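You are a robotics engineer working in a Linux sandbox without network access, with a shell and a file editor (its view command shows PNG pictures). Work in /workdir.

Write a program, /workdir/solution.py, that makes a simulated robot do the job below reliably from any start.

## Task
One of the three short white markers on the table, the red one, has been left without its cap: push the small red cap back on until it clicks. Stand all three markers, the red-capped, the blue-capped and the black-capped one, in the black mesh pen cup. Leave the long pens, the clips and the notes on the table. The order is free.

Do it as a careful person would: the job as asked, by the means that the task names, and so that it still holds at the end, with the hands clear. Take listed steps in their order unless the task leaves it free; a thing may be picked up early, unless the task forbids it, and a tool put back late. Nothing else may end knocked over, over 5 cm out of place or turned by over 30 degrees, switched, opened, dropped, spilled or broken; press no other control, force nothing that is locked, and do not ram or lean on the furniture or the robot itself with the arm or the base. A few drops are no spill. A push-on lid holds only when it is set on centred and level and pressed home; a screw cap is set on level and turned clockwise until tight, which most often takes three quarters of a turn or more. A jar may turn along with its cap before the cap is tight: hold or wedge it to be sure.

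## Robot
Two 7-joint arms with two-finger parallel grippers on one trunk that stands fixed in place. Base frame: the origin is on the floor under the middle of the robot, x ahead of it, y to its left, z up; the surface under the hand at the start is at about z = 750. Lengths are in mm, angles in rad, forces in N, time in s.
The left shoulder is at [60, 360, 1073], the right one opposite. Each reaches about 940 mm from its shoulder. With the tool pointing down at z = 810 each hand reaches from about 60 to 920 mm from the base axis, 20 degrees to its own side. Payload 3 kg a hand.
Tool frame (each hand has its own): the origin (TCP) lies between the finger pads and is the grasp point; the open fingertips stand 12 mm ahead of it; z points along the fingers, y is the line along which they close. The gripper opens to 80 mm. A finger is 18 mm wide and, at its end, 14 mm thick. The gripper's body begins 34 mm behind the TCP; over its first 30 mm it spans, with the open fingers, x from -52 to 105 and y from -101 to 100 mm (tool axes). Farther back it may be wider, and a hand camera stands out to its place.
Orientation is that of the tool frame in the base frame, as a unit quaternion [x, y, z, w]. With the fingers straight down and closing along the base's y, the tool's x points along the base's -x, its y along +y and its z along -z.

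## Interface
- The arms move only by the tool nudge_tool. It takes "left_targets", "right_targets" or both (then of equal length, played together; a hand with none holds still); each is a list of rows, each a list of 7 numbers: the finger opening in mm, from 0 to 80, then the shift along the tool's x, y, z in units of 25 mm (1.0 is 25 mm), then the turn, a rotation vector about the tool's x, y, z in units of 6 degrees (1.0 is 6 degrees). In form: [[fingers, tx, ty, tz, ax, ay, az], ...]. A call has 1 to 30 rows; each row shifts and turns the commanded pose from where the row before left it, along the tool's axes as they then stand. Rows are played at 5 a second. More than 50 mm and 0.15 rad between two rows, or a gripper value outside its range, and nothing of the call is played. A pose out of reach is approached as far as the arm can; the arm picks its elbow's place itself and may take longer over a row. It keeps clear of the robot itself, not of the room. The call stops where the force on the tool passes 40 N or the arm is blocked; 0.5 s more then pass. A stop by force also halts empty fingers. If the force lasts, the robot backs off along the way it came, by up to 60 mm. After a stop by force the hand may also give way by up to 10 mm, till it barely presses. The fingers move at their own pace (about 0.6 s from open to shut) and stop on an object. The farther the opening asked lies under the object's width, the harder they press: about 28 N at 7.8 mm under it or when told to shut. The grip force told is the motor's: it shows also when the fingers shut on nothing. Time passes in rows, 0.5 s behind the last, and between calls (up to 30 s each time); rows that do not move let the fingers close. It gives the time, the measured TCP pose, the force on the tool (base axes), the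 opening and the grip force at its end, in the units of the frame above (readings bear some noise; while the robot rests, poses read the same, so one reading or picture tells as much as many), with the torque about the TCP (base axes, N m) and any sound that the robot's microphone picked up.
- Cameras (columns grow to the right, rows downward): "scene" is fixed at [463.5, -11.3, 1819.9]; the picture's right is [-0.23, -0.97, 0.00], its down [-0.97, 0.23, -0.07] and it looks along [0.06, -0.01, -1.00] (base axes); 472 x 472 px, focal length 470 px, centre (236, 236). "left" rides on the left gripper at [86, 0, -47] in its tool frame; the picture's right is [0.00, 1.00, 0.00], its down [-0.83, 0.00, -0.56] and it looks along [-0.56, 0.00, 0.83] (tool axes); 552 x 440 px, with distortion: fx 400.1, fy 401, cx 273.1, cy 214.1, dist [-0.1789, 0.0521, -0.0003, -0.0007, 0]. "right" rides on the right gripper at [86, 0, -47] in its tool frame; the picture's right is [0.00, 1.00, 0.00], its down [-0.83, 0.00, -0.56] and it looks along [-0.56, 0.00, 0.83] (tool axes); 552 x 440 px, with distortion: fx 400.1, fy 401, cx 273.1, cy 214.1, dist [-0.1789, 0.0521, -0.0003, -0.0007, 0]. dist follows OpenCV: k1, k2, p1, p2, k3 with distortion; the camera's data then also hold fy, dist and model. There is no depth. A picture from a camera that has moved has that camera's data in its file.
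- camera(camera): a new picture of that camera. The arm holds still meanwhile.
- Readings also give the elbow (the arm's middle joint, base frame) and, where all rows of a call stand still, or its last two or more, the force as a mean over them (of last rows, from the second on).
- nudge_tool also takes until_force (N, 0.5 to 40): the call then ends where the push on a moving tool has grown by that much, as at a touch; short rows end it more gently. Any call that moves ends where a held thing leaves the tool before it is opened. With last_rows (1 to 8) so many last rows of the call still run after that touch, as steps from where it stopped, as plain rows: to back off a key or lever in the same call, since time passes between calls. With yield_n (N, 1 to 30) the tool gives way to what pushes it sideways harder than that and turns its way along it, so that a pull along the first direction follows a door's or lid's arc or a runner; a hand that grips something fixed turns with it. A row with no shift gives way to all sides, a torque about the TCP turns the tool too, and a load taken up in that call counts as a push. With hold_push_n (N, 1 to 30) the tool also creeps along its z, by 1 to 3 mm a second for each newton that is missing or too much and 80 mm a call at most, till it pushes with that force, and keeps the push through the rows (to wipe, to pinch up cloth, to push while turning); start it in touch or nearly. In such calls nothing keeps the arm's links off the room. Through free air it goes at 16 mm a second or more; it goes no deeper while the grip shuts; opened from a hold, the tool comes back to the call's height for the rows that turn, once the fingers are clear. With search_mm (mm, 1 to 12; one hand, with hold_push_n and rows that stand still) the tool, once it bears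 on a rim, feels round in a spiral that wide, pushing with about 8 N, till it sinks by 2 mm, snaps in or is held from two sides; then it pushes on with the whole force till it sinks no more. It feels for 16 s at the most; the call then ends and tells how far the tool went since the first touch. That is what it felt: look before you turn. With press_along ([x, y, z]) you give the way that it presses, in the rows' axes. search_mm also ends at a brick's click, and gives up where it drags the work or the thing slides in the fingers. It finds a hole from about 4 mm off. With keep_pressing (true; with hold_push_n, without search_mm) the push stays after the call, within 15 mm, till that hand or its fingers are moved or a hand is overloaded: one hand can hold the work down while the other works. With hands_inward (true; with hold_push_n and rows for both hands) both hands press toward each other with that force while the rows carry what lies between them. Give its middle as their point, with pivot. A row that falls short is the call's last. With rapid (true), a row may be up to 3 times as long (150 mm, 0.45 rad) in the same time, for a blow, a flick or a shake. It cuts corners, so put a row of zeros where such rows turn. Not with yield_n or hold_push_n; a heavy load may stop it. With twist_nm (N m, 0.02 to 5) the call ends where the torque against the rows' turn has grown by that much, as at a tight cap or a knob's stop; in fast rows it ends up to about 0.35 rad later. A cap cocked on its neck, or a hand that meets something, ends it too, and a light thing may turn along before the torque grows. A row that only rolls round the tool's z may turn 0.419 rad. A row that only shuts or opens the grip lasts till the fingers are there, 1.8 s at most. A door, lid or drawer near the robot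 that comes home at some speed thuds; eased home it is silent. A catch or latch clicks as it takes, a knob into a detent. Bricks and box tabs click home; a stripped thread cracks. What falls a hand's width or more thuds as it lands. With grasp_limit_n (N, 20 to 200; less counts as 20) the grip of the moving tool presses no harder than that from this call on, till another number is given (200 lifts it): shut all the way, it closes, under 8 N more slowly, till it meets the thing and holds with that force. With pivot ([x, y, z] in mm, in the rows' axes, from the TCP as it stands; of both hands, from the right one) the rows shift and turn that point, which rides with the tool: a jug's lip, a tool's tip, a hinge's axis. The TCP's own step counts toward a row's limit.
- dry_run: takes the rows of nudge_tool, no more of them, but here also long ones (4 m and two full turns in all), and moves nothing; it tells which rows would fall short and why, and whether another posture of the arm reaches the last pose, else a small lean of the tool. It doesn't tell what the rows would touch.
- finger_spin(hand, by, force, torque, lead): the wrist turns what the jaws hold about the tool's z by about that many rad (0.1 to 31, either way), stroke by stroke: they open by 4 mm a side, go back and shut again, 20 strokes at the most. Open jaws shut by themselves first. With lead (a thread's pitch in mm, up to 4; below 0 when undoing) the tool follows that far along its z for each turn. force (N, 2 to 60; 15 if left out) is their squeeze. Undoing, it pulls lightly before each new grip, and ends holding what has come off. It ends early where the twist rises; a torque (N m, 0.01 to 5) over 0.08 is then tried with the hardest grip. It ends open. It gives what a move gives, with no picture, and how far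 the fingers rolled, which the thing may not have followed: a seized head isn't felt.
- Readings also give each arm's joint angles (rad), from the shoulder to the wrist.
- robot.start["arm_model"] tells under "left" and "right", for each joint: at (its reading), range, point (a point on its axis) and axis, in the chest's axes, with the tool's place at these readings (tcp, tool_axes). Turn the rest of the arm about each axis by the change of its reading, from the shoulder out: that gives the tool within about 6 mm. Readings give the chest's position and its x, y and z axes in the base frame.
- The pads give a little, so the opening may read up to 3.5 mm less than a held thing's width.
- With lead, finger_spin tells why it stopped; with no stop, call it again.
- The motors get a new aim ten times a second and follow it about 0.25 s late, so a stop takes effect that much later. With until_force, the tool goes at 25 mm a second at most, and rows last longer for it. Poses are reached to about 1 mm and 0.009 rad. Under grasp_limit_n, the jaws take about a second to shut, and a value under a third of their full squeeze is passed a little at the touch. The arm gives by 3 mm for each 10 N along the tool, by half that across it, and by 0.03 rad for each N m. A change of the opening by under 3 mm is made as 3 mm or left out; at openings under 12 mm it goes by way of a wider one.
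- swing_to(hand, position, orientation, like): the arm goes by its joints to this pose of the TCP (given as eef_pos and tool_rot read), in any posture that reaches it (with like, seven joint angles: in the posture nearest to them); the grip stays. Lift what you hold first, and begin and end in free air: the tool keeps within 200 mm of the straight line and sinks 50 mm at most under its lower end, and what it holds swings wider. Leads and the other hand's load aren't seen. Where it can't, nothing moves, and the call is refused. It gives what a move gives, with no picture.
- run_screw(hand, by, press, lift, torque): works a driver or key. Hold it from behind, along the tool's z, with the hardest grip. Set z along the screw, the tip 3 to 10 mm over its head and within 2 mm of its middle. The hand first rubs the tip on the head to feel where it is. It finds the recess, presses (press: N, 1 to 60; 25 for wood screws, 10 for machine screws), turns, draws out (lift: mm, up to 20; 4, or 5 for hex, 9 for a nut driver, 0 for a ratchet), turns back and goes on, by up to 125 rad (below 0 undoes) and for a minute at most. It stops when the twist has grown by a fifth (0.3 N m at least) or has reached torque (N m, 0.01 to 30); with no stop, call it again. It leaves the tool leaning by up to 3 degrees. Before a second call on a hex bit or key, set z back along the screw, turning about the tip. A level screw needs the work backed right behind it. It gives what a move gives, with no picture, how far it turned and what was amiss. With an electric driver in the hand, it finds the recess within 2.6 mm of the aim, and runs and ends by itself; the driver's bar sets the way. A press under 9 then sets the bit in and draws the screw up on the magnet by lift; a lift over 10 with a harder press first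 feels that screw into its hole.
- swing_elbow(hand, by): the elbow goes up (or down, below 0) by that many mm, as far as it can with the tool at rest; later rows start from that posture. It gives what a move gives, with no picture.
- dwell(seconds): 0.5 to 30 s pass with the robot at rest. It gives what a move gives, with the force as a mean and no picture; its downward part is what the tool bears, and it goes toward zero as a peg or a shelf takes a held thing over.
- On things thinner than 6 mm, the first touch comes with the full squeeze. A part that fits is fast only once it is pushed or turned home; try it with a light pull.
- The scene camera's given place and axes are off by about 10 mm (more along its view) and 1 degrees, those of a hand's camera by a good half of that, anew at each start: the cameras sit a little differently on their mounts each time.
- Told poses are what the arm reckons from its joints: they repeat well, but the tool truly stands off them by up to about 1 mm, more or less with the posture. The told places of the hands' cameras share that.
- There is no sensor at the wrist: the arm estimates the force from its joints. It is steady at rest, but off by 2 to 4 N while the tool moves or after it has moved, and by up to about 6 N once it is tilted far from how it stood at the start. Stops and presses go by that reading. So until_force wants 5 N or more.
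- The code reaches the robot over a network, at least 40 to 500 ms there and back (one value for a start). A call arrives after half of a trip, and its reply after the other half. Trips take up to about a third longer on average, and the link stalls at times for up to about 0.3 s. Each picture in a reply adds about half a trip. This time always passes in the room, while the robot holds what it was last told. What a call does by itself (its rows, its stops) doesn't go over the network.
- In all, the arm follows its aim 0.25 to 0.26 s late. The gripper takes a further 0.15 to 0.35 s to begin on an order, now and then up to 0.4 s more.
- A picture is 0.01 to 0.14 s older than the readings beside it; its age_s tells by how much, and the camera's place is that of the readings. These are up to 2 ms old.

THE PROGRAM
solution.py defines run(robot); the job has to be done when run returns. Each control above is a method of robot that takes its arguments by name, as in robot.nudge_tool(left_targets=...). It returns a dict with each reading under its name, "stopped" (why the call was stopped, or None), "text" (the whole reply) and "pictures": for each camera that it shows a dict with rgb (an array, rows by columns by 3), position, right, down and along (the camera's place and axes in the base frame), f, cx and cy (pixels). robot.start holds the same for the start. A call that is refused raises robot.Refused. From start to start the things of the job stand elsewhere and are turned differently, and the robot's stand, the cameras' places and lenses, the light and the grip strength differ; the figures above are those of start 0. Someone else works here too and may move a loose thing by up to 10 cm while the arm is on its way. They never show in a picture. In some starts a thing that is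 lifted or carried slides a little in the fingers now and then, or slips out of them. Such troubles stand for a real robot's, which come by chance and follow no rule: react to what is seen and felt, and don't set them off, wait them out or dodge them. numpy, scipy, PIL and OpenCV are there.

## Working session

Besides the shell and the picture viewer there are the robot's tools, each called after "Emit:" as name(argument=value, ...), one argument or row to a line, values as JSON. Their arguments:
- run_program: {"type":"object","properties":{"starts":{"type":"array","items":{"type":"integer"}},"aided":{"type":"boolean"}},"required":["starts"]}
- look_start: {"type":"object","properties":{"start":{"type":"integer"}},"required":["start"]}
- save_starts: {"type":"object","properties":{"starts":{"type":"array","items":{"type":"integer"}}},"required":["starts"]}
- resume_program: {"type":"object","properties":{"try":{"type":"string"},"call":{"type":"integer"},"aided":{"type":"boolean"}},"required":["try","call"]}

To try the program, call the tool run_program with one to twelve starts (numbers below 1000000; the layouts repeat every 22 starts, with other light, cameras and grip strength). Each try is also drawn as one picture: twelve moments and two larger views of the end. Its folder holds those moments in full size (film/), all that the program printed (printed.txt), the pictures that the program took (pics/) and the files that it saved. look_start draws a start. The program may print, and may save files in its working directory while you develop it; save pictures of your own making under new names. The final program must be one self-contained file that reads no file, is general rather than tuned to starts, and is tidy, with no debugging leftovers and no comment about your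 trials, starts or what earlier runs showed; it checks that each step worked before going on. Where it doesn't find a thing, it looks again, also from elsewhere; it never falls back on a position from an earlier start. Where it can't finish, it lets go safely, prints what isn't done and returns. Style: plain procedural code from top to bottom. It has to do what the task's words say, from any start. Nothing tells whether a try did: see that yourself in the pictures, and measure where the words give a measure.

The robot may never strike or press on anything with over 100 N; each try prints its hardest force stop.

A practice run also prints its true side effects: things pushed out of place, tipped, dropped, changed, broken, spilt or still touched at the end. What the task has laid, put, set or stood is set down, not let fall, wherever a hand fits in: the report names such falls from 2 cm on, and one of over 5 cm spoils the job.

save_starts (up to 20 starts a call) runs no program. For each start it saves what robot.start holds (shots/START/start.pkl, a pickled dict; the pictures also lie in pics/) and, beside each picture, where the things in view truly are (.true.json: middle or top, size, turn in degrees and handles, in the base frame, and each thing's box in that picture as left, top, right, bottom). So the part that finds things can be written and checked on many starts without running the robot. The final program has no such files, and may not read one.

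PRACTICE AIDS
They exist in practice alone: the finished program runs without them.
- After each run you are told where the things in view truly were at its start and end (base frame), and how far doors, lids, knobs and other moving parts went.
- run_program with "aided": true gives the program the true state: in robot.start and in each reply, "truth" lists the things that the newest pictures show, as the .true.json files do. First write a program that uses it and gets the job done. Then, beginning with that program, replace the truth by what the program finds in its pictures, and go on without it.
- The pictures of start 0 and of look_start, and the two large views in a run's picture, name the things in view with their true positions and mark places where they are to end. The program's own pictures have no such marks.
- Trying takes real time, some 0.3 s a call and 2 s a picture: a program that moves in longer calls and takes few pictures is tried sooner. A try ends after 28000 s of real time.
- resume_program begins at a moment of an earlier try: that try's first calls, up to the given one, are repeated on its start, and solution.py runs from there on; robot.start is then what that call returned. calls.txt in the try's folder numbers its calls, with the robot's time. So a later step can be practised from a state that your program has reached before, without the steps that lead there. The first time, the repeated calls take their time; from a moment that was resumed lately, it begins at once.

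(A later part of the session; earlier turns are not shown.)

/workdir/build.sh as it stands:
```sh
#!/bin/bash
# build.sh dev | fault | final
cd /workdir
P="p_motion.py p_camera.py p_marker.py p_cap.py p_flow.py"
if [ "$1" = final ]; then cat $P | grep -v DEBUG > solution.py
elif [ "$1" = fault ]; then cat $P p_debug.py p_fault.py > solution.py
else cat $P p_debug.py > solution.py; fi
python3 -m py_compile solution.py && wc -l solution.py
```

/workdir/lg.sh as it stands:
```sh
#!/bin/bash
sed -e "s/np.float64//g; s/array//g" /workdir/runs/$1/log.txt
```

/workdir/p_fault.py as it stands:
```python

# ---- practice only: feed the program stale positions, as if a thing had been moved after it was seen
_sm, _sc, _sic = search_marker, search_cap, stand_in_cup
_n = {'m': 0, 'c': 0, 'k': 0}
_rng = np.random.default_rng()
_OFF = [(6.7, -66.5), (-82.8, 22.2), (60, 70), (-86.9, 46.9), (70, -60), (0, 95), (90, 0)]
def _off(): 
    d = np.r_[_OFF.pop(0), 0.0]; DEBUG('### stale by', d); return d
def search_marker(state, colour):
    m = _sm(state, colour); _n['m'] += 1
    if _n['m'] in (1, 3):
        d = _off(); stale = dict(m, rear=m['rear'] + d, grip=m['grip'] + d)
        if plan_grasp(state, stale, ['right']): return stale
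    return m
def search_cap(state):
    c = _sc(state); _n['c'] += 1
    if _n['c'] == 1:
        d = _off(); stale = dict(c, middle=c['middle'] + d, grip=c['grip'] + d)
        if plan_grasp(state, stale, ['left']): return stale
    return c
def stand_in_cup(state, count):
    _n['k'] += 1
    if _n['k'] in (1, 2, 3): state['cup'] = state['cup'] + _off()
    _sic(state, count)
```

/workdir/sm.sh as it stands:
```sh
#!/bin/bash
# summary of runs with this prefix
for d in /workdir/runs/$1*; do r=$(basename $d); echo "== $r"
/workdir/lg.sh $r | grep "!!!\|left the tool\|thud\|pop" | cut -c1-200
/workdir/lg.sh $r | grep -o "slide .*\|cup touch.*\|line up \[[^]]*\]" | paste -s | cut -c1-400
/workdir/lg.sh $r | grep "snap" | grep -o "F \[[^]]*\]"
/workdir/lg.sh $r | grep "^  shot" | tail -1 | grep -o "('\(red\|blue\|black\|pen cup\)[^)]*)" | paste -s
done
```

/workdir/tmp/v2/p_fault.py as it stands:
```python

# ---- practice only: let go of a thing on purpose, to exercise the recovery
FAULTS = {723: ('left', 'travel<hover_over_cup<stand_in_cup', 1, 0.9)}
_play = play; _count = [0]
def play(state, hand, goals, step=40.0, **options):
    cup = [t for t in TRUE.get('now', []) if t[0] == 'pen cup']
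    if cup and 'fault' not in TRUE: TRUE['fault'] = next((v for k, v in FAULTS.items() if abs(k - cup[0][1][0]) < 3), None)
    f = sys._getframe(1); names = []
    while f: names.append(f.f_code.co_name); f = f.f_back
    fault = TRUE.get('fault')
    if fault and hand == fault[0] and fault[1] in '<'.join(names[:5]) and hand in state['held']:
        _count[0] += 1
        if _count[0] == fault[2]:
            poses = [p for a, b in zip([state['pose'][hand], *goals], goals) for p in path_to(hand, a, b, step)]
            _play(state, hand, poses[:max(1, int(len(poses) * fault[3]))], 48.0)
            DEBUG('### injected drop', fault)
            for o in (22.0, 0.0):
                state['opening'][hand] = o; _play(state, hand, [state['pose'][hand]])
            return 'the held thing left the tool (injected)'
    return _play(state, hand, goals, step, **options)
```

```bash
cd /workdir; for r in 019_start110 019_start124; do echo == $r; ./lg.sh $r | grep -B1 -A1 "^ *swing" | grep -v "^--\|swing$" | sed -e 's/ F \[[^]]*\] w \[[^]]*\]//' | cut -c1-150; ./lg.sh $r | grep "over cup\|!!!\|stale" | cut -c1-100 | paste -s | cut -c1-1500; done; ./sm.sh 019 | cut -c1-330
```

```text
== 019_start110
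52.5 park<clear_hands r [ 400.3 -430.1 1001.1] e [ 0.3 -0.1  1.1] 0.4 q -2.49 0.79 2.28 2.75 -0.67 1.07 0.32  
58.1 park<clear_hands r [ 400.3 -429.6 1000. ] e [0.3 0.4 0. ] 0.2 q -0.09 -0.54 -0.12 2.79 -0.08 0.89 -0.14  
130.6 park<hand_over r [ 401.  -429.3  999.3] e [ 1.   0.7 -0.7] 0.2 q -0.46 -0.55 0.27 2.79 0.18 0.89 -0.34  
132.3 park<hand_over r [ 400.6 -429.9  999.8] e [ 0.6  0.1 -0.2] 0.2 q -0.09 -0.54 -0.12 2.79 -0.07 0.89 -0.14  
164.4 park<survey l [400.  429.8 998.9] e [ 0.  -0.2 -1.1] 0.6 q 0.37 -0.63 -0.60 2.78 -0.42 0.94 0.12  
166.2 park<survey l [400.4 430.  999.5] e [ 0.4  0.  -0.5] 0.3 q -0.05 -0.54 -0.15 2.79 -0.11 0.88 -0.12  
290.0 park<survey l [ 400.   430.3 1001.5] e [0.  0.3 1.5] 0.3 q 0.39 -0.64 -0.62 2.77 -0.44 0.96 0.14  
291.9 park<survey l [399.9 429.8 999.8] e [-0.1 -0.2 -0.2] 0.3 q -0.05 -0.54 -0.16 2.79 -0.10 0.89 -0.12  
326.7 park<pick_up_marker l [ 400.1  430.8 1001.1] e [0.1 0.8 1.1] 0.3 q -0.27 -0.53 0.07 2.79 0.05 0.89 -0.25  
328.1 park<pick_up_marker l [ 400.1  430.  1000.1] e [0.1 0.  0.1] 0.3 q -0.05 -0.54 -0.15 2.79 -0.10 0.89 -0.13  
414.0 park<pick_up_marker l [399.6 430.1 999.6] e [-0.4  0.1 -0.4] 0.5 q -0.27 -0.53 0.07 2.79 0.05 0.88 -0.24  
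415.5 park<pick_up_marker l [399.8 429.7 999.9] e [-0.2 -0.3 -0.1] 0.2 q -0.06 -0.54 -0.15 2.79 -0.10 0.89 -0.12  
532.5 park<survey l [399.8 429.4 998.4] e [-0.2 -0.6 -1.6] 0.3 q -0.52 -0.56 0.34 2.79 0.23 0.89 -0.38  
534.4 park<survey l [400.  429.8 999.8] e [ 0.  -0.2 -0.2] 0.3 q -0.05 -0.54 -0.16 2.79 -0.10 0.89 -0.13  
    over cup [750. 160. 750.] [755. 140. 750.] 0.48	    ### stale by [  6.7 -66.5   0. ]	    !!! setback the marker is no longer where it was	    over cup [750. 160. 750.] [755. 140. 750.] 0.48	    ### stale by [-82.8  22.2   0. ]	    over cup [671.8 161.6 750. ] [751.8 136.6 750. ] 0.21	    over cup [751.8 136.6 750. ] [756.8 136.6 750. ] 0.43	    over cup [750. 160. 750.] [760. 140. 750.] 0.48	    ### stale by [60. 70.  0.]	    !!! setback the marker is no longer where it was	    over cup [750. 160. 750.] [755. 140. 750.] 0.48	    ### stale by [-86.9  46.9   0. ]	    over cup [667.6 186.5 750. ] [752.6 141.5 750. ] 0.19	    over cup [752.6 141.5 750. ] [757.6 136.5 750. ] 0.45	    over cup [750. 160. 750.] [755. 145. 750.] 0.49	    ### stale by [ 70. -60.   0.]	    !!! setback the cap is no longer where it was	    over cup [750. 160. 750.] [755. 145. 750.] 0.48	    ### stale by [ 0. 95.  0.]	    over cup [754.5 235.2 750. ] [754.5 140.2 750. ] 0.48	    over cup [754.5 140.2 750. ] [759.5 135.2 750. ] 0.42	    over cup [750. 160. 750.] [755. 145. 750.] 0.47
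== 019_start124
47.6 park<clear_hands r [ 400.2 -430.  1000.6] e [0.2 0.  0.6] 0.3 q -2.49 0.78 2.28 2.75 -0.65 1.07 0.31  
53.3 park<clear_hands r [ 400.1 -430.4  999.6] e [ 0.1 -0.4 -0.4] 0.2 q -0.09 -0.54 -0.12 2.79 -0.08 0.89 -0.14  
118.9 park<hand_over r [ 401.  -429.4 1001. ] e [1.  0.6 1. ] 0.3 q -0.41 -0.55 0.22 2.79 0.14 0.89 -0.31  
120.3 park<hand_over r [ 400.3 -430.2 1000.1] e [ 0.3 -0.2  0.1] 0.3 q -0.09 -0.54 -0.12 2.79 -0.08 0.89 -0.14  
150.8 park<survey l [399.9 429.4 999.6] e [-0.1 -0.6 -0.4] 0.5 q 0.44 -0.67 -0.67 2.77 -0.48 0.97 0.17  
152.4 park<survey l [399.8 429.5 999.8] e [-0.2 -0.5 -0.2] 0.3 q 0.04 -0.55 -0.25 2.79 -0.17 0.89 -0.07  
266.6 park<survey l [ 400.8  429.8 1000.1] e [ 0.8 -0.2  0.1] 0.4 q 0.40 -0.64 -0.63 2.77 -0.43 0.96 0.13  
268.1 park<survey l [ 399.5  429.6 1000. ] e [-0.5 -0.4  0. ] 0.4 q 0.04 -0.55 -0.25 2.79 -0.17 0.89 -0.07  
302.1 park<pick_up_marker l [ 398.3  430.6 1000.6] e [-1.7  0.6  0.6] 0.3 q -0.20 -0.55 -0.01 2.80 0.00 0.88 -0.20  
303.3 park<pick_up_marker l [ 399.9  429.2 1000.4] e [-0.1 -0.8  0.4] 0.2 q 0.03 -0.55 -0.25 2.79 -0.16 0.89 -0.08  
377.3 park<pick_up_marker l [397.8 429.8 999.6] e [-2.2 -0.2 -0.4] 0.3 q -0.20 -0.55 0.00 2.80 0.00 0.88 -0.21  
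378.6 park<pick_up_marker l [ 399.8  429.4 1000.1] e [-0.2 -0.6  0.1] 0.3 q 0.03 -0.55 -0.24 2.79 -0.16 0.89 -0.08  
478.7 park<survey l [ 400.4  429.1 1001. ] e [ 0.4 -0.9  1. ] 0.4 q -0.37 -0.54 0.18 2.79 0.12 0.89 -0.29  
480.3 park<survey l [ 400.2  429.4 1000.2] e [ 0.2 -0.6  0.2] 0.3 q 0.03 -0.55 -0.25 2.79 -0.16 0.89 -0.07  
    over cup [665.  20. 750.] [675.  25. 750.] 0.45	    ### stale by [  6.7 -66.5   0. ]	    !!! setback the marker is no longer where it was	    over cup [665.  20. 750.] [675.  25. 750.] 0.46	    ### stale by [-82.8  22.2   0. ]	    over cup [589.1  51.1 750. ] [674.1  31.1 750. ] 0.23	    over cup [674.1  31.1 750. ] [679.1  26.1 750. ] 0.39	    over cup [665.  20. 750.] [675.  25. 750.] 0.46	    ### stale by [60. 70.  0.]	    !!! setback the marker is no longer where it was	    over cup [665.  20. 750.] [675.  25. 750.] 0.46	    ### stale by [-86.9  46.9   0. ]	    over cup [585.4  75.6 750. ] [675.4  35.6 750. ] 0.18	    over cup [675.4  35.6 750. ] [675.4  25.6 750. ] 0.4	    over cup [665.  20. 750.] [675.  25. 750.] 0.44	    ### stale by [ 70. -60.   0.]	    !!! setback the cap is no longer where it was	    over cup [665.  20. 750.] [675.  25. 750.] 0.44	    ### stale by [ 0. 95.  0.]	    over cup [671.2 124.3 750. ] [676.2  34.3 750. ] 0.42	    over cup [676.2  34.3 750. ] [676.2  29.3 750. ] 0.39	    over cup [665.  20. 750.] [675.  25. 750.] 0.42
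== 019_start110
    !!! setback the marker is no longer where it was
    !!! setback the marker is no longer where it was
    !!! setback the cap is no longer where it was
slide -1.25	cup touch True [2.  0.1 0.8] True	slide -2.25	cup touch True [-0.1  0.5 -0.2] True	line up [-2.8 -1.7 -0.1]	line up [0.2 0.5 0.1]	slide -2.0	cup touch True [ 1.7 -1.   0.2] True
F [-3.3, 10.6, 10.0]
('red', [735, 134, 798], 134.0, 24)	('pen cup', [752, 140, 799], -77.0, 0)	('blue', [742, 156, 798], 139.0, 23)	('black', [735, 146, 798], -176.0, 21)
== 019_start124
    !!! setback the marker is no longer where it was
    !!! setback the marker is no longer where it was
    !!! setback the cap is no longer where it was
slide -0.25	cup touch True [ 0.6 -0.3  1.1] True	slide -0.5	cup touch True [ 1.4 -0.2  0.1] True	line up [-2.5 -4.1 -0.9]	line up [ 0.   0.2 -0.3]	slide -2.25	cup touch True [ 0.3 -0.9  1.2] True
F [0.3, 6.0, 4.3]
('red', [654, 27, 798], 121.0, 24)	('pen cup', [672, 29, 799], -167.0, 0)	('blue', [665, 47, 798], 130.0, 24)	('black', [655, 39, 799], 179.0, 20)
```

```bash
cd /workdir && cp p_fault.py tmp/p_fault_stale.py && ./build.sh dev
```

```text
1175 solution.py
```

Emit:
run_program(
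  starts=[24,25,26,27,28,30,31,32],
  aided=true,
)

```text
start 24: the program ran to its end; ended at 336 s after 149 calls; force stops 0; side effects: none; picture: runs/020_start24/film.png
truly, at the start (base frame, mm): red marker middle [759.0, -156.0, 755.0], turned 15.0 degrees; pen cup middle [748.0, 170.0, 799.0], turned -173.0 degrees; blue marker middle [419.0, -135.0, 755.0], turned 0.0 degrees; black marker middle [493.0, 129.0, 755.0], turned -30.0 degrees; pen cap middle [582.0, -160.0, 755.0], turned 81.0 degrees; memo note middle [546.0, -155.0, 750.0], its own corners [[578.0, -198.0, 750.0], [589.0, -123.0, 750.0], [514.0, -111.0, 750.0], [502.0, -186.0, 750.0]], 100% lying open; gel pen middle [596.0, -123.0, 761.0], turned -146.0 degrees; small pink clip jaw middle [554.0, -104.0, 755.0], turned to -0.0 degrees (shut 0.0, open 36.0); upper small pink clip handle middle [565.0, -117.0, 754.0], turned to -0.0 degrees (shut 0.0, open 165.0); black pen button middle [640.0, -181.0, 767.0], slid to -0.0 (shut 0.0, open 7.0); black pen button middle [521.0, -272.0, 756.0], slid to -0.0 (shut 0.0, open 7.0); lower small pink clip handle middle [565.0, -117.0, 752.0], turned to -0.0 degrees (shut 0.0, open 165.0); small binder clip middle [554.0, -104.0, 753.0], turned -50.0 degrees; medium pink clip jaw middle [604.0, -215.0, 756.0], turned to -0.0 degrees (shut 0.0, open 36.0); gel pen middle [588.0, -242.0, 755.0], turned 113.0 degrees; memo note middle [593.0, -183.0, 751.0], its own corners [[628.0, -142.0, 751.0], [553.0, -148.0, 751.0], [559.0, -223.0, 756.0], [634.0, -218.0, 750.0]], 100% lying open
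truly, at the end (base frame, mm): red marker middle [730.0, 163.0, 798.0], turned 139.0 degrees; pen cup middle [748.0, 170.0, 799.0], turned -173.0 degrees; blue marker middle [737.0, 184.0, 798.0], turned 128.0 degrees; black marker middle [728.0, 175.0, 799.0], turned -177.0 degrees; black pen button middle [521.0, -272.0, 756.0], slid to -0.0 (shut 0.0, open 7.0); memo note middle [557.0, -257.0, 750.0], its own corners [[538.0, -307.0, 750.0], [607.0, -276.0, 750.0], [577.0, -207.0, 750.0], [507.0, -237.0, 750.0]], 100% lying open; storage box middle [678.0, -439.0, 798.0], turned -87.0 degrees; gel pen middle [588.0, -242.0, 755.0], turned 113.0 degrees; storage box lid middle [687.0, -584.0, 827.0], turned to 182.3 degrees (shut 0.0, open 182.0); medium pink clip jaw middle [604.0, -215.0, 756.0], turned to -0.0 degrees (shut 0.0, open 36.0); medium binder clip middle [603.0, -215.0, 753.0], turned 58.0 degrees; memo note middle [646.0, -270.0, 750.0], its own corners [[685.0, -234.0, 750.0], [609.0, -231.0, 750.0], [607.0, -307.0, 750.0], [683.0, -310.0, 750.0]], 100% lying open; memo note middle [546.0, -155.0, 750.0], its own corners [[578.0, -198.0, 750.0], [589.0, -123.0, 750.0], [514.0, -111.0, 750.0], [502.0, -186.0, 750.0]], 100% lying open; memo note middle [593.0, -183.0, 751.0], its own corners [[628.0, -142.0, 751.0], [553.0, -148.0, 751.0], [559.0, -223.0, 756.0], [634.0, -218.0, 750.0]], 100% lying open; large green clip jaw middle [672.0, -260.0, 758.0], turned to -0.0 degrees (shut 0.0, open 36.0); upper medium pink clip handle middle [616.0, -196.0, 754.0], turned to -0.0 degrees (shut 0.0, open 163.0)
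truly, parts that move: small pink clip jaw turns from 0 (shut) to 36 (open) degrees: -0 at the start, -0 to -0 on the way, -0 at the end; upper small pink clip handle turns from 0 (shut) to 165 (open) degrees: -0 at the start, -0 to -0 on the way, -0 at the end; black pen button slides from 0 (shut) to 7 (open) mm: -0 at the start, -0 to -0 on the way, -0 at the end; lower small pink clip handle turns from 0 (shut) to 165 (open) degrees: -0 at the start, -0 to -0 on the way, -0 at the end; medium pink clip jaw turns from 0 (shut) to 36 (open) degrees: -0 at the start, -0 to -0 on the way, -0 at the end; storage box lid turns from 0 (shut) to 182 (open) degrees: 182.3 at the start, 182.3 to 182.3 on the way, 182.3 at the end; large green clip jaw turns from 0 (shut) to 36 (open) degrees: -0 at the start, -0 to -0 on the way, -0 at the end; black pen refill slides from 0 (shut) to 7 (open) mm: -0 at the start, -0 to -0 on the way, -0 at the end
The red marker is capped, and all three markers stand in the cup.

start 25: the program ran to its end; ended at 358 s after 151 calls; force stops 0; side effects: none; picture: runs/020_start25/film.png
truly, at the start (base frame, mm): red marker middle [759.0, -206.0, 755.0], turned 15.0 degrees; pen cup middle [681.0, 186.0, 799.0], turned -91.0 degrees; blue marker middle [419.0, -185.0, 755.0], turned 0.0 degrees; black marker middle [493.0, 79.0, 755.0], turned -30.0 degrees; pen cap middle [579.0, -221.0, 757.0], turned -93.0 degrees; memo note middle [546.0, -204.0, 750.0], its own corners [[578.0, -248.0, 750.0], [589.0, -173.0, 750.0], [514.0, -161.0, 750.0], [503.0, -236.0, 750.0]], 100% lying open; black pen button middle [521.0, -322.0, 756.0], slid to -0.0 (shut 0.0, open 7.0); gel pen middle [593.0, -174.0, 760.0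], turned -148.0 degrees; small pink clip jaw middle [554.0, -154.0, 755.0], turned to -0.0 degrees (shut 0.0, open 36.0); upper small pink clip handle middle [565.0, -167.0, 754.0], turned to -0.0 degrees (shut 0.0, open 165.0); black pen button middle [634.0, -233.0, 767.0], slid to -0.0 (shut 0.0, open 7.0); gel pen middle [588.0, -292.0, 755.0], turned 113.0 degrees; medium pink clip jaw middle [604.0, -265.0, 756.0], turned to -0.0 degrees (shut 0.0, open 36.0); marker cap middle [513.0, 113.0, 755.0], turned -30.0 degrees; lower small pink clip handle middle [565.0, -167.0, 752.0], turned to -0.0 degrees (shut 0.0, open 165.0); small binder clip middle [554.0, -154.0, 753.0], turned -50.0 degrees
truly, at the end (base frame, mm): red marker middle [664.0, 177.0, 798.0], turned 96.0 degrees; pen cup middle [681.0, 186.0, 799.0], turned -91.0 degrees; blue marker middle [668.0, 201.0, 798.0], turned 142.0 degrees; black marker middle [662.0, 192.0, 799.0], turned -172.0 degrees; black pen button middle [521.0, -322.0, 756.0], slid to -0.0 (shut 0.0, open 7.0); memo note middle [557.0, -307.0, 750.0], its own corners [[538.0, -357.0, 750.0], [607.0, -326.0, 750.0], [577.0, -257.0, 750.0], [507.0, -287.0, 750.0]], 100% lying open; gel pen middle [588.0, -292.0, 755.0], turned 113.0 degrees; storage box middle [678.0, -489.0, 798.0], turned -87.0 degrees; medium pink clip jaw middle [604.0, -265.0, 756.0], turned to -0.0 degrees (shut 0.0, open 36.0); medium binder clip middle [603.0, -265.0, 753.0], turned 58.0 degrees; pen cap middle [579.0, -221.0, 757.0], turned -93.0 degrees; memo note middle [546.0, -204.0, 750.0], its own corners [[578.0, -248.0, 750.0], [589.0, -173.0, 750.0], [514.0, -161.0, 750.0], [503.0, -236.0, 750.0]], 100% lying open; memo note middle [646.0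, -320.0, 750.0], its own corners [[685.0, -284.0, 750.0], [609.0, -281.0, 750.0], [607.0, -357.0, 750.0], [683.0, -360.0, 750.0]], 100% lying open; memo note middle [593.0, -232.0, 751.0], its own corners [[629.0, -192.0, 751.0], [553.0, -196.0, 750.0], [558.0, -271.0, 756.0], [633.0, -267.0, 750.0]], 100% lying open; upper medium pink clip handle middle [616.0, -246.0, 754.0], turned to -0.0 degrees (shut 0.0, open 163.0); lower medium pink clip handle middle [615.0, -246.0, 752.0], turned to -0.0 degrees (shut 0.0, open 163.0)
truly, parts that move: black pen button slides from 0 (shut) to 7 (open) mm: -0 at the start, -0 to -0 on the way, -0 at the end; small pink clip jaw turns from 0 (shut) to 36 (open) degrees: -0 at the start, -0 to -0 on the way, -0 at the end; upper small pink clip handle turns from 0 (shut) to 165 (open) degrees: -0 at the start, -0 to -0 on the way, -0 at the end; medium pink clip jaw turns from 0 (shut) to 36 (open) degrees: -0 at the start, -0 to -0 on the way, -0 at the end; lower small pink clip handle turns from 0 (shut) to 165 (open) degrees: -0 at the start, -0 to -0 on the way, -0 at the end; upper medium pink clip handle turns from 0 (shut) to 163 (open) degrees: -0 at the start, -0 to -0 on the way, -0 at the end; black pen refill slides from 0 (shut) to 7 (open) mm: -0 at the start, -0 to -0 on the way, -0 at the end; clear pen refill slides from 0 (shut) to 7 (open) mm: -0 at the start, -0 to -0 on the way, -0 at the end
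The red marker is capped, and all three markers stand in the cup.

start 26: the program ran to its end; ended at 332 s after 151 calls; force stops 0; side effects: none; picture: runs/020_start26/film.png
truly, at the start (base frame, mm): red marker middle [759.0, -156.0, 755.0], turned 15.0 degrees; pen cup middle [775.0, 173.0, 799.0], turned 31.0 degrees; blue marker middle [419.0, -135.0, 755.0], turned 0.0 degrees; black marker middle [493.0, 129.0, 755.0], turned -30.0 degrees; black pen button middle [521.0, -272.0, 756.0], slid to -0.0 (shut 0.0, open 7.0); memo note middle [557.0, -257.0, 750.0], its own corners [[538.0, -307.0, 750.0], [607.0, -276.0, 750.0], [577.0, -207.0, 750.0], [507.0, -237.0, 750.0]], 100% lying open; gel pen middle [588.0, -242.0, 755.0], turned 113.0 degrees; memo note middle [546.0, -155.0, 750.0], its own corners [[578.0, -198.0, 750.0], [589.0, -123.0, 750.0], [514.0, -111.0, 750.0], [502.0, -186.0, 750.0]], 100% lying open; pen cap middle [580.0, -168.0, 756.0], turned 84.0 degrees; medium pink clip jaw middle [604.0, -215.0, 756.0], turned to -0.0 degrees (shut 0.0, open 36.0); medium binder clip middle [603.0, -216.0, 753.0], turned 58.0 degrees; memo note middle [593.0, -183.0, 751.0], its own corners [[629.0, -142.0, 751.0], [553.0, -147.0, 751.0], [558.0, -223.0, 756.0], [634.0, -218.0, 750.0]], 100% lying open; marker cap middle [420.0, -95.0, 755.0], turned 0.0 degrees; black pen button middle [633.0, -185.0, 767.0], slid to -0.0 (shut 0.0, open 7.0); upper small pink clip handle middle [565.0, -117.0, 754.0], turned to -0.0 degrees (shut 0.0, open 165.0); small pink clip jaw middle [554.0, -104.0, 755.0], turned to -0.0 degrees (shut 0.0, open 36.0)
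truly, at the end (base frame, mm): red marker middle [756.0, 166.0, 798.0], turned 132.0 degrees; pen cup middle [775.0, 173.0, 799.0], turned 31.0 degrees; blue marker middle [762.0, 189.0, 798.0], turned 137.0 degrees; black marker middle [755.0, 179.0, 799.0], turned -171.0 degrees; black pen button middle [521.0, -272.0, 756.0], slid to -0.0 (shut 0.0, open 7.0); memo note middle [557.0, -257.0, 750.0], its own corners [[538.0, -307.0, 750.0], [607.0, -276.0, 750.0], [577.0, -207.0, 750.0], [507.0, -237.0, 750.0]], 100% lying open; storage box middle [678.0, -439.0, 798.0], turned -87.0 degrees; gel pen middle [588.0, -242.0, 755.0], turned 113.0 degrees; storage box lid middle [687.0, -584.0, 827.0], turned to 182.3 degrees (shut 0.0, open 182.0); medium pink clip jaw middle [604.0, -215.0, 756.0], turned to -0.0 degrees (shut 0.0, open 36.0); medium binder clip middle [603.0, -216.0, 753.0], turned 58.0 degrees; memo note middle [646.0, -270.0, 750.0], its own corners [[685.0, -234.0, 750.0], [609.0, -231.0, 750.0], [607.0, -307.0, 750.0], [683.0, -310.0, 750.0]], 100% lying open; pen cap middle [580.0, -168.0, 756.0], turned 84.0 degrees; memo note middle [546.0, -155.0, 750.0], its own corners [[578.0, -198.0, 750.0], [589.0, -123.0, 750.0], [514.0, -111.0, 750.0], [502.0, -186.0, 750.0]], 100% lying open; memo note middle [593.0, -183.0, 751.0], its own corners [[629.0, -142.0, 751.0], [553.0, -147.0, 751.0], [558.0, -223.0, 756.0], [634.0, -218.0, 750.0]], 100% lying open; large green clip jaw middle [672.0, -260.0, 758.0], turned to -0.0 degrees (shut 0.0, open 36.0)
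truly, parts that move: black pen button slides from 0 (shut) to 7 (open) mm: -0 at the start, -0 to -0 on the way, -0 at the end; medium pink clip jaw turns from 0 (shut) to 36 (open) degrees: -0 at the start, -0 to -0 on the way, -0 at the end; upper small pink clip handle turns from 0 (shut) to 165 (open) degrees: -0 at the start, -0 to -0 on the way, -0 at the end; small pink clip jaw turns from 0 (shut) to 36 (open) degrees: -0 at the start, -0 to -0 on the way, -0 at the end; storage box lid turns from 0 (shut) to 182 (open) degrees: 182.3 at the start, 182.3 to 182.3 on the way, 182.3 at the end; black pen refill slides from 0 (shut) to 7 (open) mm: -0 at the start, -0 to -0 on the way, -0 at the end; clear pen refill slides from 0 (shut) to 7 (open) mm: -0 at the start, -0 to -0 on the way, -0 at the end; clear pen button slides from 0 (shut) to 7 (open) mm: -0 at the start, -0 to -0 on the way, -0 at the end
The red marker is capped, and all three markers stand in the cup.

start 27: the program ran to its end; ended at 340 s after 154 calls; force stops 0; side effects: none; picture: runs/020_start27/film.png
truly, at the start (base frame, mm): red marker middle [809.0, -156.0, 755.0], turned 15.0 degrees; pen cup middle [825.0, 201.0, 799.0], turned -28.0 degrees; blue marker middle [469.0, -135.0, 755.0], turned 0.0 degrees; black marker middle [543.0, 129.0, 755.0], turned -30.0 degrees; black pen button middle [686.0, -184.0, 768.0], slid to -0.0 (shut 0.0, open 7.0); gel pen middle [638.0, -242.0, 755.0], turned 113.0 degrees; medium pink clip jaw middle [654.0, -215.0, 756.0], turned to -0.0 degrees (shut 0.0, open 36.0); medium binder clip middle [653.0, -216.0, 753.0], turned 58.0 degrees; large green clip jaw middle [722.0, -260.0, 758.0], turned to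 -0.0 degrees (shut 0.0, open 36.0); black pen refill middle [700.0, -218.0, 756.0], slid to -0.0 (shut 0.0, open 7.0); memo note middle [607.0, -257.0, 750.0], its own corners [[588.0, -307.0, 750.0], [657.0, -276.0, 750.0], [627.0, -207.0, 750.0], [557.0, -237.0, 750.0]], 100% lying open; black pen button middle [571.0, -272.0, 756.0], slid to -0.0 (shut 0.0, open 7.0); upper medium pink clip handle middle [666.0, -196.0, 754.0], turned to -0.0 degrees (shut 0.0, open 163.0); upper large green clip handle middle [712.0, -233.0, 754.0], turned to -0.0 degrees (shut 0.0, open 162.0); memo note middle [696.0, -270.0, 750.0], its own corners [[735.0, -234.0, 750.0], [659.0, -231.0, 750.0], [657.0, -307.0, 750.0], [733.0, -310.0, 750.0]], 100% lying open; lower medium pink clip handle middle [666.0, -196.0, 752.0], turned to -0.0 degrees (shut 0.0, open 163.0)
truly, at the end (base frame, mm): red marker middle [810.0, 193.0, 797.0], turned 137.0 degrees; pen cup middle [825.0, 203.0, 799.0], turned -29.0 degrees; blue marker middle [814.0, 217.0, 797.0], turned 136.0 degrees; black marker middle [807.0, 208.0, 798.0], turned 178.0 degrees; black pen button middle [571.0, -272.0, 756.0], slid to -0.0 (shut 0.0, open 7.0); memo note middle [607.0, -257.0, 750.0], its own corners [[588.0, -307.0, 750.0], [657.0, -276.0, 750.0], [627.0, -207.0, 750.0], [557.0, -237.0, 750.0]], 100% lying open; gel pen middle [638.0, -242.0, 755.0], turned 113.0 degrees; storage box middle [728.0, -439.0, 798.0], turned -87.0 degrees; storage box lid middle [737.0, -584.0, 827.0], turned to 182.3 degrees (shut 0.0, open 182.0); medium pink clip jaw middle [654.0, -215.0, 756.0], turned to -0.0 degrees (shut 0.0, open 36.0); medium binder clip middle [653.0, -215.0, 753.0], turned 58.0 degrees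; memo note middle [696.0, -270.0, 750.0], its own corners [[735.0, -234.0, 750.0], [659.0, -231.0, 750.0], [657.0, -307.0, 750.0], [733.0, -310.0, 750.0]], 100% lying open; memo note middle [596.0, -155.0, 750.0], its own corners [[628.0, -198.0, 750.0], [639.0, -123.0, 750.0], [564.0, -111.0, 750.0], [553.0, -186.0, 750.0]], 100% lying open; pen cap middle [630.0, -166.0, 755.0], turned 83.0 degrees; memo note middle [643.0, -183.0, 751.0], its own corners [[678.0, -142.0, 751.0], [603.0, -148.0, 751.0], [608.0, -223.0, 756.0], [684.0, -218.0, 750.0]], 100% lying open; upper medium pink clip handle middle [666.0, -196.0, 754.0], turned to -0.0 degrees (shut 0.0, open 163.0)
truly, parts that move: black pen button slides from 0 (shut) to 7 (open) mm: -0 at the start, -0 to -0 on the way, -0 at the end; medium pink clip jaw turns from 0 (shut) to 36 (open) degrees: -0 at the start, -0 to -0 on the way, -0 at the end; large green clip jaw turns from 0 (shut) to 36 (open) degrees: -0 at the start, -0 to -0 on the way, -0 at the end; black pen refill slides from 0 (shut) to 7 (open) mm: -0 at the start, -0 to -0 on the way, -0 at the end; upper medium pink clip handle turns from 0 (shut) to 163 (open) degrees: -0 at the start, -0 to -0 on the way, -0 at the end; upper large green clip handle turns from 0 (shut) to 162 (open) degrees: -0 at the start, -0 to -0 on the way, -0 at the end; lower medium pink clip handle turns from 0 (shut) to 163 (open) degrees: -0 at the start, -0 to -0 on the way, -0 at the end; storage box lid turns from 0 (shut) to 182 (open) degrees: 182.3 at the start, 182.3 to 182.3 on the way, 182.3 at the end
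The red marker is capped, and all three markers stand in the cup.

start 28: the program ran to its end; ended at 323 s after 150 calls; force stops 0; side effects: none; picture: runs/020_start28/film.png
truly, at the start (base frame, mm): red marker middle [809.0, -156.0, 755.0], turned 15.0 degrees; pen cup middle [693.0, 261.0, 799.0], turned -101.0 degrees; blue marker middle [469.0, -135.0, 755.0], turned 0.0 degrees; black marker middle [543.0, 129.0, 755.0], turned -30.0 degrees; marker cap middle [563.0, 163.0, 755.0], turned -30.0 degrees; marker cap middle [470.0, -95.0, 755.0], turned 0.0 degrees; memo note middle [596.0, -156.0, 750.0], its own corners [[627.0, -200.0, 750.0], [639.0, -125.0, 750.0], [564.0, -113.0, 750.0], [552.0, -188.0, 750.0]], 100% lying open; black pen button middle [572.0, -272.0, 756.0], slid to -0.0 (shut 0.0, open 7.0); marker cap middle [510.0, -31.0, 763.0], turned -90.0 degrees; small pink clip jaw middle [604.0, -104.0, 755.0], turned to -0.0 degrees (shut 0.0, open 36.0); pen cap middle [631.0, -159.0, 755.0], turned 82.0 degrees; upper small pink clip handle middle [615.0, -117.0, 754.0], turned to -0.0 degrees (shut 0.0, open 165.0); small binder clip middle [604.0, -104.0, 753.0], turned -50.0 degrees; lower small pink clip handle middle [615.0, -117.0, 751.0], turned to -0.0 degrees (shut 0.0, open 165.0); gel pen middle [646.0, -123.0, 761.0], turned -145.0 degrees; memo note middle [607.0, -257.0, 750.0], its own corners [[588.0, -307.0, 750.0], [657.0, -276.0, 750.0], [627.0, -207.0, 750.0], [557.0, -237.0, 750.0]], 100% lying open
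truly, at the end (base frame, mm): red marker middle [675.0, 252.0, 798.0], turned 139.0 degrees; pen cup middle [692.0, 262.0, 799.0], turned -102.0 degrees; blue marker middle [677.0, 276.0, 798.0], turned 147.0 degrees; black marker middle [671.0, 263.0, 799.0], turned -170.0 degrees; black pen button middle [572.0, -272.0, 756.0], slid to -0.0 (shut 0.0, open 7.0); marker cap middle [662.0, 274.0, 834.0], turned 147.0 degrees; marker cap middle [659.0, 264.0, 836.0], turned -170.0 degrees; marker cap middle [660.0, 254.0, 834.0], turned 164.0 degrees; memo note middle [607.0, -257.0, 750.0], its own corners [[588.0, -307.0, 750.0], [657.0, -276.0, 750.0], [627.0, -207.0, 750.0], [557.0, -237.0, 750.0]], 100% lying open; gel pen middle [638.0, -242.0, 755.0], turned 113.0 degrees; storage box middle [728.0, -439.0, 798.0], turned -87.0 degrees; storage box lid middle [737.0, -584.0, 827.0], turned to 182.3 degrees (shut 0.0, open 182.0); medium pink clip jaw middle [654.0, -215.0, 756.0], turned to -0.0 degrees (shut 0.0, open 36.0); medium binder clip middle [653.0, -216.0, 753.0], turned 58.0 degrees; memo note middle [696.0, -270.0, 750.0], its own corners [[735.0, -234.0, 750.0], [659.0, -231.0, 750.0], [657.0, -307.0, 750.0], [733.0, -310.0, 750.0]], 100% lying open; memo note middle [596.0, -156.0, 750.0], its own corners [[627.0, -200.0, 750.0], [639.0, -125.0, 750.0], [564.0, -113.0, 750.0], [552.0, -188.0, 750.0]], 100% lying open
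truly, parts that move: black pen button slides from 0 (shut) to 7 (open) mm: -0 at the start, -0 to -0 on the way, -0 at the end; small pink clip jaw turns from 0 (shut) to 36 (open) degrees: -0 at the start, -0 to -0 on the way, -0 at the end; upper small pink clip handle turns from 0 (shut) to 165 (open) degrees: -0 at the start, -0 to -0 on the way, -0 at the end; lower small pink clip handle turns from 0 (shut) to 165 (open) degrees: -0 at the start, -0 to -0 on the way, -0 at the end; storage box lid turns from 0 (shut) to 182 (open) degrees: 182.3 at the start, 182.3 to 182.3 on the way, 182.3 at the end; medium pink clip jaw turns from 0 (shut) to 36 (open) degrees: -0 at the start, -0 to -0 on the way, -0 at the end; black pen refill slides from 0 (shut) to 7 (open) mm: -0 at the start, -0 to -0 on the way, -0 at the end; clear pen refill slides from 0 (shut) to 7 (open) mm: -0 at the start, -0 to -0 on the way, -0 at the end
The red marker is capped, and all three markers stand in the cup.

start 30: the program ran to its end; ended at 340 s after 163 calls; force stops 0; side effects: none; picture: runs/020_start30/film.png
truly, at the start (base frame, mm): red marker middle [809.0, -205.0, 755.0], turned 15.0 degrees; pen cup middle [704.0, 47.0, 799.0], turned -20.0 degrees; blue marker middle [469.0, -184.0, 755.0], turned 0.0 degrees; black marker middle [543.0, 79.0, 755.0], turned -30.0 degrees; marker cap middle [563.0, 113.0, 755.0], turned -30.0 degrees; black pen button middle [572.0, -322.0, 756.0], slid to -0.0 (shut 0.0, open 7.0); gel pen middle [638.0, -292.0, 755.0], turned 113.0 degrees; pen cap middle [629.0, -219.0, 757.0], turned 82.0 degrees; memo note middle [607.0, -307.0, 750.0], its own corners [[588.0, -357.0, 750.0], [657.0, -326.0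, 750.0], [627.0, -257.0, 750.0], [557.0, -287.0, 750.0]], 100% lying open; memo note middle [596.0, -205.0, 750.0], its own corners [[628.0, -248.0, 750.0], [639.0, -173.0, 750.0], [564.0, -161.0, 750.0], [553.0, -236.0, 750.0]], 100% lying open; black pen button middle [684.0, -237.0, 768.0], slid to -0.0 (shut 0.0, open 7.0); medium pink clip jaw middle [654.0, -265.0, 756.0], turned to -0.0 degrees (shut 0.0, open 36.0); medium binder clip middle [653.0, -265.0, 753.0], turned 58.0 degrees; gel pen middle [644.0, -176.0, 761.0], turned -150.0 degrees; memo note middle [643.0, -233.0, 751.0], its own corners [[679.0, -192.0, 751.0], [603.0, -197.0, 750.0], [608.0, -273.0, 755.0], [684.0, -268.0, 750.0]], 100% lying open; upper medium pink clip handle middle [666.0, -245.0, 754.0], turned to -0.0 degrees (shut 0.0, open 163.0)
truly, at the end (base frame, mm): red marker middle [688.0, 46.0, 797.0], turned 123.0 degrees; pen cup middle [704.0, 47.0, 799.0], turned -20.0 degrees; blue marker middle [697.0, 66.0, 798.0], turned 131.0 degrees; black marker middle [688.0, 57.0, 799.0], turned 177.0 degrees; black pen button middle [572.0, -322.0, 756.0], slid to -0.0 (shut 0.0, open 7.0); memo note middle [607.0, -307.0, 750.0], its own corners [[588.0, -357.0, 750.0], [657.0, -326.0, 750.0], [627.0, -257.0, 750.0], [557.0, -287.0, 750.0]], 100% lying open; gel pen middle [638.0, -292.0, 755.0], turned 113.0 degrees; medium pink clip jaw middle [654.0, -265.0, 756.0], turned to -0.0 degrees (shut 0.0, open 36.0); memo note middle [596.0, -205.0, 750.0], its own corners [[628.0, -248.0, 750.0], [639.0, -173.0, 750.0], [564.0, -161.0, 750.0], [553.0, -236.0, 750.0]], 100% lying open; medium binder clip middle [653.0, -265.0, 753.0], turned 58.0 degrees; pen cap middle [629.0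, -219.0, 757.0], turned 82.0 degrees; storage box middle [728.0, -489.0, 798.0], turned -87.0 degrees; memo note middle [643.0, -233.0, 751.0], its own corners [[679.0, -192.0, 751.0], [603.0, -197.0, 750.0], [608.0, -273.0, 755.0], [684.0, -268.0, 750.0]], 100% lying open; memo note middle [696.0, -320.0, 750.0], its own corners [[735.0, -283.0, 750.0], [659.0, -281.0, 750.0], [657.0, -357.0, 750.0], [733.0, -359.0, 750.0]], 100% lying open; upper medium pink clip handle middle [666.0, -245.0, 754.0], turned to -0.0 degrees (shut 0.0, open 163.0); lower medium pink clip handle middle [666.0, -246.0, 752.0], turned to -0.0 degrees (shut 0.0, open 163.0)
truly, parts that move: black pen button slides from 0 (shut) to 7 (open) mm: -0 at the start, -0 to -0 on the way, -0 at the end; medium pink clip jaw turns from 0 (shut) to 36 (open) degrees: -0 at the start, -0 to -0 on the way, -0 at the end; upper medium pink clip handle turns from 0 (shut) to 163 (open) degrees: -0 at the start, -0 to -0 on the way, -0 at the end; upper small pink clip handle turns from 0 (shut) to 165 (open) degrees: -0 at the start, -0 to -0 on the way, -0 at the end; black pen refill slides from 0 (shut) to 7 (open) mm: -0 at the start, -0 to -0 on the way, -0 at the end; clear pen refill slides from 0 (shut) to 7 (open) mm: -0 at the start, -0 to -0 on the way, -0 at the end; small pink clip jaw turns from 0 (shut) to 36 (open) degrees: -0 at the start, -0 to -0 on the way, -0 at the end; medium green clip jaw turns from 0 (shut) to 36 (open) degrees: -0 at the start, -0 to -0 on the way, -0 at the end
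The red marker is capped, and all three markers stand in the cup.

start 31: the program ran to its end; ended at 326 s after 152 calls; force stops 0; side effects: none; picture: runs/020_start31/film.png
truly, at the start (base frame, mm): red marker middle [809.0, -156.0, 755.0], turned 15.0 degrees; pen cup middle [675.0, 159.0, 799.0], turned -3.0 degrees; blue marker middle [469.0, -135.0, 755.0], turned 0.0 degrees; black marker middle [543.0, 129.0, 755.0], turned -30.0 degrees; marker cap middle [563.0, 163.0, 755.0], turned -30.0 degrees; black pen button middle [571.0, -272.0, 756.0], slid to -0.0 (shut 0.0, open 7.0); gel pen middle [638.0, -242.0, 755.0], turned 113.0 degrees; memo note middle [607.0, -257.0, 750.0], its own corners [[588.0, -307.0, 750.0], [657.0, -276.0, 750.0], [627.0, -207.0, 750.0], [557.0, -237.0, 750.0]], 100% lying open; medium pink clip jaw middle [654.0, -215.0, 756.0], turned to -0.0 degrees (shut 0.0, open 36.0); memo note middle [696.0, -270.0, 750.0], its own corners [[735.0, -234.0, 750.0], [659.0, -231.0, 750.0], [657.0, -307.0, 750.0], [733.0, -310.0, 750.0]], 100% lying open; storage box middle [728.0, -439.0, 798.0], turned -87.0 degrees; medium binder clip middle [653.0, -216.0, 753.0], turned 58.0 degrees; black pen button middle [684.0, -187.0, 767.0], slid to -0.0 (shut 0.0, open 7.0); large green clip jaw middle [722.0, -260.0, 758.0], turned to -0.0 degrees (shut 0.0, open 36.0); large binder clip middle [722.0, -261.0, 754.0], turned 110.0 degrees; black pen refill middle [700.0, -218.0, 756.0], slid to -0.0 (shut 0.0, open 7.0)
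truly, at the end (base frame, mm): red marker middle [658.0, 155.0, 798.0], turned 133.0 degrees; pen cup middle [675.0, 159.0, 799.0], turned -3.0 degrees; blue marker middle [667.0, 176.0, 798.0], turned 139.0 degrees; black marker middle [658.0, 167.0, 798.0], turned -178.0 degrees; black pen button middle [571.0, -272.0, 756.0], slid to -0.0 (shut 0.0, open 7.0); memo note middle [607.0, -257.0, 750.0], its own corners [[588.0, -307.0, 750.0], [657.0, -276.0, 750.0], [627.0, -207.0, 750.0], [557.0, -237.0, 750.0]], 100% lying open; gel pen middle [638.0, -242.0, 755.0], turned 113.0 degrees; marker cap middle [652.0, 181.0, 833.0], turned 139.0 degrees; marker cap middle [645.0, 173.0, 835.0], turned -178.0 degrees; storage box middle [728.0, -439.0, 798.0], turned -87.0 degrees; marker cap middle [643.0, 162.0, 833.0], turned 155.0 degrees; storage box lid middle [737.0, -584.0, 827.0], turned to 182.3 degrees (shut 0.0, open 182.0); medium pink clip jaw middle [654.0, -215.0, 756.0], turned to -0.0 degrees (shut 0.0, open 36.0); medium binder clip middle [653.0, -216.0, 753.0], turned 58.0 degrees; memo note middle [696.0, -270.0, 750.0], its own corners [[735.0, -234.0, 750.0], [659.0, -231.0, 750.0], [657.0, -307.0, 750.0], [733.0, -310.0, 750.0]], 100% lying open; memo note middle [596.0, -155.0, 750.0], its own corners [[627.0, -199.0, 750.0], [640.0, -124.0, 750.0], [565.0, -111.0, 750.0], [552.0, -186.0, 750.0]], 100% lying open
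truly, parts that move: black pen button slides from 0 (shut) to 7 (open) mm: -0 at the start, -0 to -0 on the way, -0 at the end; medium pink clip jaw turns from 0 (shut) to 36 (open) degrees: -0 at the start, -0 to -0 on the way, -0 at the end; large green clip jaw turns from 0 (shut) to 36 (open) degrees: -0 at the start, -0 to -0 on the way, -0 at the end; black pen refill slides from 0 (shut) to 7 (open) mm: -0 at the start, -0 to -0 on the way, -0 at the end; upper large green clip handle turns from 0 (shut) to 162 (open) degrees: -0 at the start, -0 to -0 on the way, -0 at the end; storage box lid turns from 0 (shut) to 182 (open) degrees: 182.3 at the start, 182.3 to 182.3 on the way, 182.3 at the end; clear pen refill slides from 0 (shut) to 7 (open) mm: -0 at the start, -0 to -0 on the way, -0 at the end; small pink clip jaw turns from 0 (shut) to 36 (open) degrees: -0 at the start, -0 to -0 on the way, -0 at the end
The red marker is capped, and all three markers stand in the cup.

start 32: the program ran to its end; ended at 355 s after 152 calls; force stops 0; side effects: none; picture: runs/020_start32/film.png
truly, at the start (base frame, mm): red marker middle [809.0, -206.0, 755.0], turned 15.0 degrees; pen cup middle [722.0, 129.0, 799.0], turned 62.0 degrees; blue marker middle [469.0, -185.0, 755.0], turned 0.0 degrees; black marker middle [543.0, 79.0, 755.0], turned -30.0 degrees; pen cap middle [629.0, -223.0, 757.0], turned -89.0 degrees; black pen button middle [681.0, -238.0, 767.0], slid to -0.0 (shut 0.0, open 7.0); gel pen middle [638.0, -292.0, 755.0], turned 113.0 degrees; black pen button middle [572.0, -322.0, 756.0], slid to -0.0 (shut 0.0, open 7.0); medium pink clip jaw middle [654.0, -265.0, 756.0], turned to -0.0 degrees (shut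 0.0, open 36.0); gel pen middle [642.0, -176.0, 761.0], turned -151.0 degrees; memo note middle [596.0, -205.0, 750.0], its own corners [[628.0, -248.0, 750.0], [639.0, -173.0, 750.0], [564.0, -161.0, 750.0], [553.0, -236.0, 750.0]], 100% lying open; memo note middle [607.0, -307.0, 750.0], its own corners [[588.0, -357.0, 750.0], [657.0, -326.0, 750.0], [627.0, -257.0, 750.0], [557.0, -287.0, 750.0]], 100% lying open; medium binder clip middle [653.0, -266.0, 753.0], turned 58.0 degrees; memo note middle [643.0, -233.0, 751.0], its own corners [[678.0, -192.0, 751.0], [602.0, -197.0, 751.0], [608.0, -273.0, 756.0], [683.0, -268.0, 750.0]], 100% lying open; upper medium pink clip handle middle [666.0, -246.0, 754.0], turned to -0.0 degrees (shut 0.0, open 163.0); upper small pink clip handle middle [615.0, -167.0, 754.0], turned to -0.0 degrees (shut 0.0, open 165.0)
truly, at the end (base frame, mm): red marker middle [707.0, 124.0, 797.0], turned 136.0 degrees; pen cup middle [722.0, 129.0, 799.0], turned 62.0 degrees; blue marker middle [713.0, 143.0, 797.0], turned 138.0 degrees; black marker middle [705.0, 135.0, 798.0], turned -178.0 degrees; black pen button middle [572.0, -322.0, 756.0], slid to -0.0 (shut 0.0, open 7.0); memo note middle [607.0, -307.0, 750.0], its own corners [[588.0, -357.0, 750.0], [657.0, -326.0, 750.0], [627.0, -257.0, 750.0], [557.0, -287.0, 750.0]], 100% lying open; gel pen middle [638.0, -292.0, 755.0], turned 113.0 degrees; medium pink clip jaw middle [654.0, -265.0, 756.0], turned to -0.0 degrees (shut 0.0, open 36.0); medium binder clip middle [653.0, -266.0, 753.0], turned 58.0 degrees; memo note middle [596.0, -205.0, 750.0], its own corners [[628.0, -248.0, 750.0], [639.0, -173.0, 750.0], [564.0, -161.0, 750.0], [553.0, -236.0, 750.0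]], 100% lying open; pen cap middle [629.0, -224.0, 757.0], turned -88.0 degrees; storage box middle [728.0, -489.0, 798.0], turned -87.0 degrees; memo note middle [643.0, -233.0, 751.0], its own corners [[678.0, -192.0, 751.0], [602.0, -197.0, 751.0], [608.0, -273.0, 756.0], [683.0, -268.0, 750.0]], 100% lying open; memo note middle [696.0, -320.0, 750.0], its own corners [[735.0, -284.0, 750.0], [659.0, -281.0, 750.0], [657.0, -357.0, 750.0], [733.0, -360.0, 750.0]], 100% lying open; upper medium pink clip handle middle [666.0, -246.0, 754.0], turned to -0.0 degrees (shut 0.0, open 163.0); lower medium pink clip handle middle [665.0, -246.0, 752.0], turned to -0.0 degrees (shut 0.0, open 163.0)
truly, parts that move: black pen button slides from 0 (shut) to 7 (open) mm: -0 at the start, -0 to -0 on the way, -0 at the end; medium pink clip jaw turns from 0 (shut) to 36 (open) degrees: -0 at the start, -0 to -0 on the way, -0 at the end; upper medium pink clip handle turns from 0 (shut) to 163 (open) degrees: -0 at the start, -0 to -0 on the way, -0 at the end; upper small pink clip handle turns from 0 (shut) to 165 (open) degrees: -0 at the start, -0 to -0 on the way, -0 at the end; black pen refill slides from 0 (shut) to 7 (open) mm: -0 at the start, -0 to -0 on the way, -0 at the end; clear pen refill slides from 0 (shut) to 7 (open) mm: -0 at the start, -0 to -0 on the way, -0 at the end; small pink clip jaw turns from 0 (shut) to 36 (open) degrees: -0 at the start, -0 to -0 on the way, -0 at the end; lower small pink clip handle turns from 0 (shut) to 165 (open) degrees: -0 at the start, -0 to -0 on the way, -0 at the end
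The red marker is capped, and all three markers stand in the cup.
```

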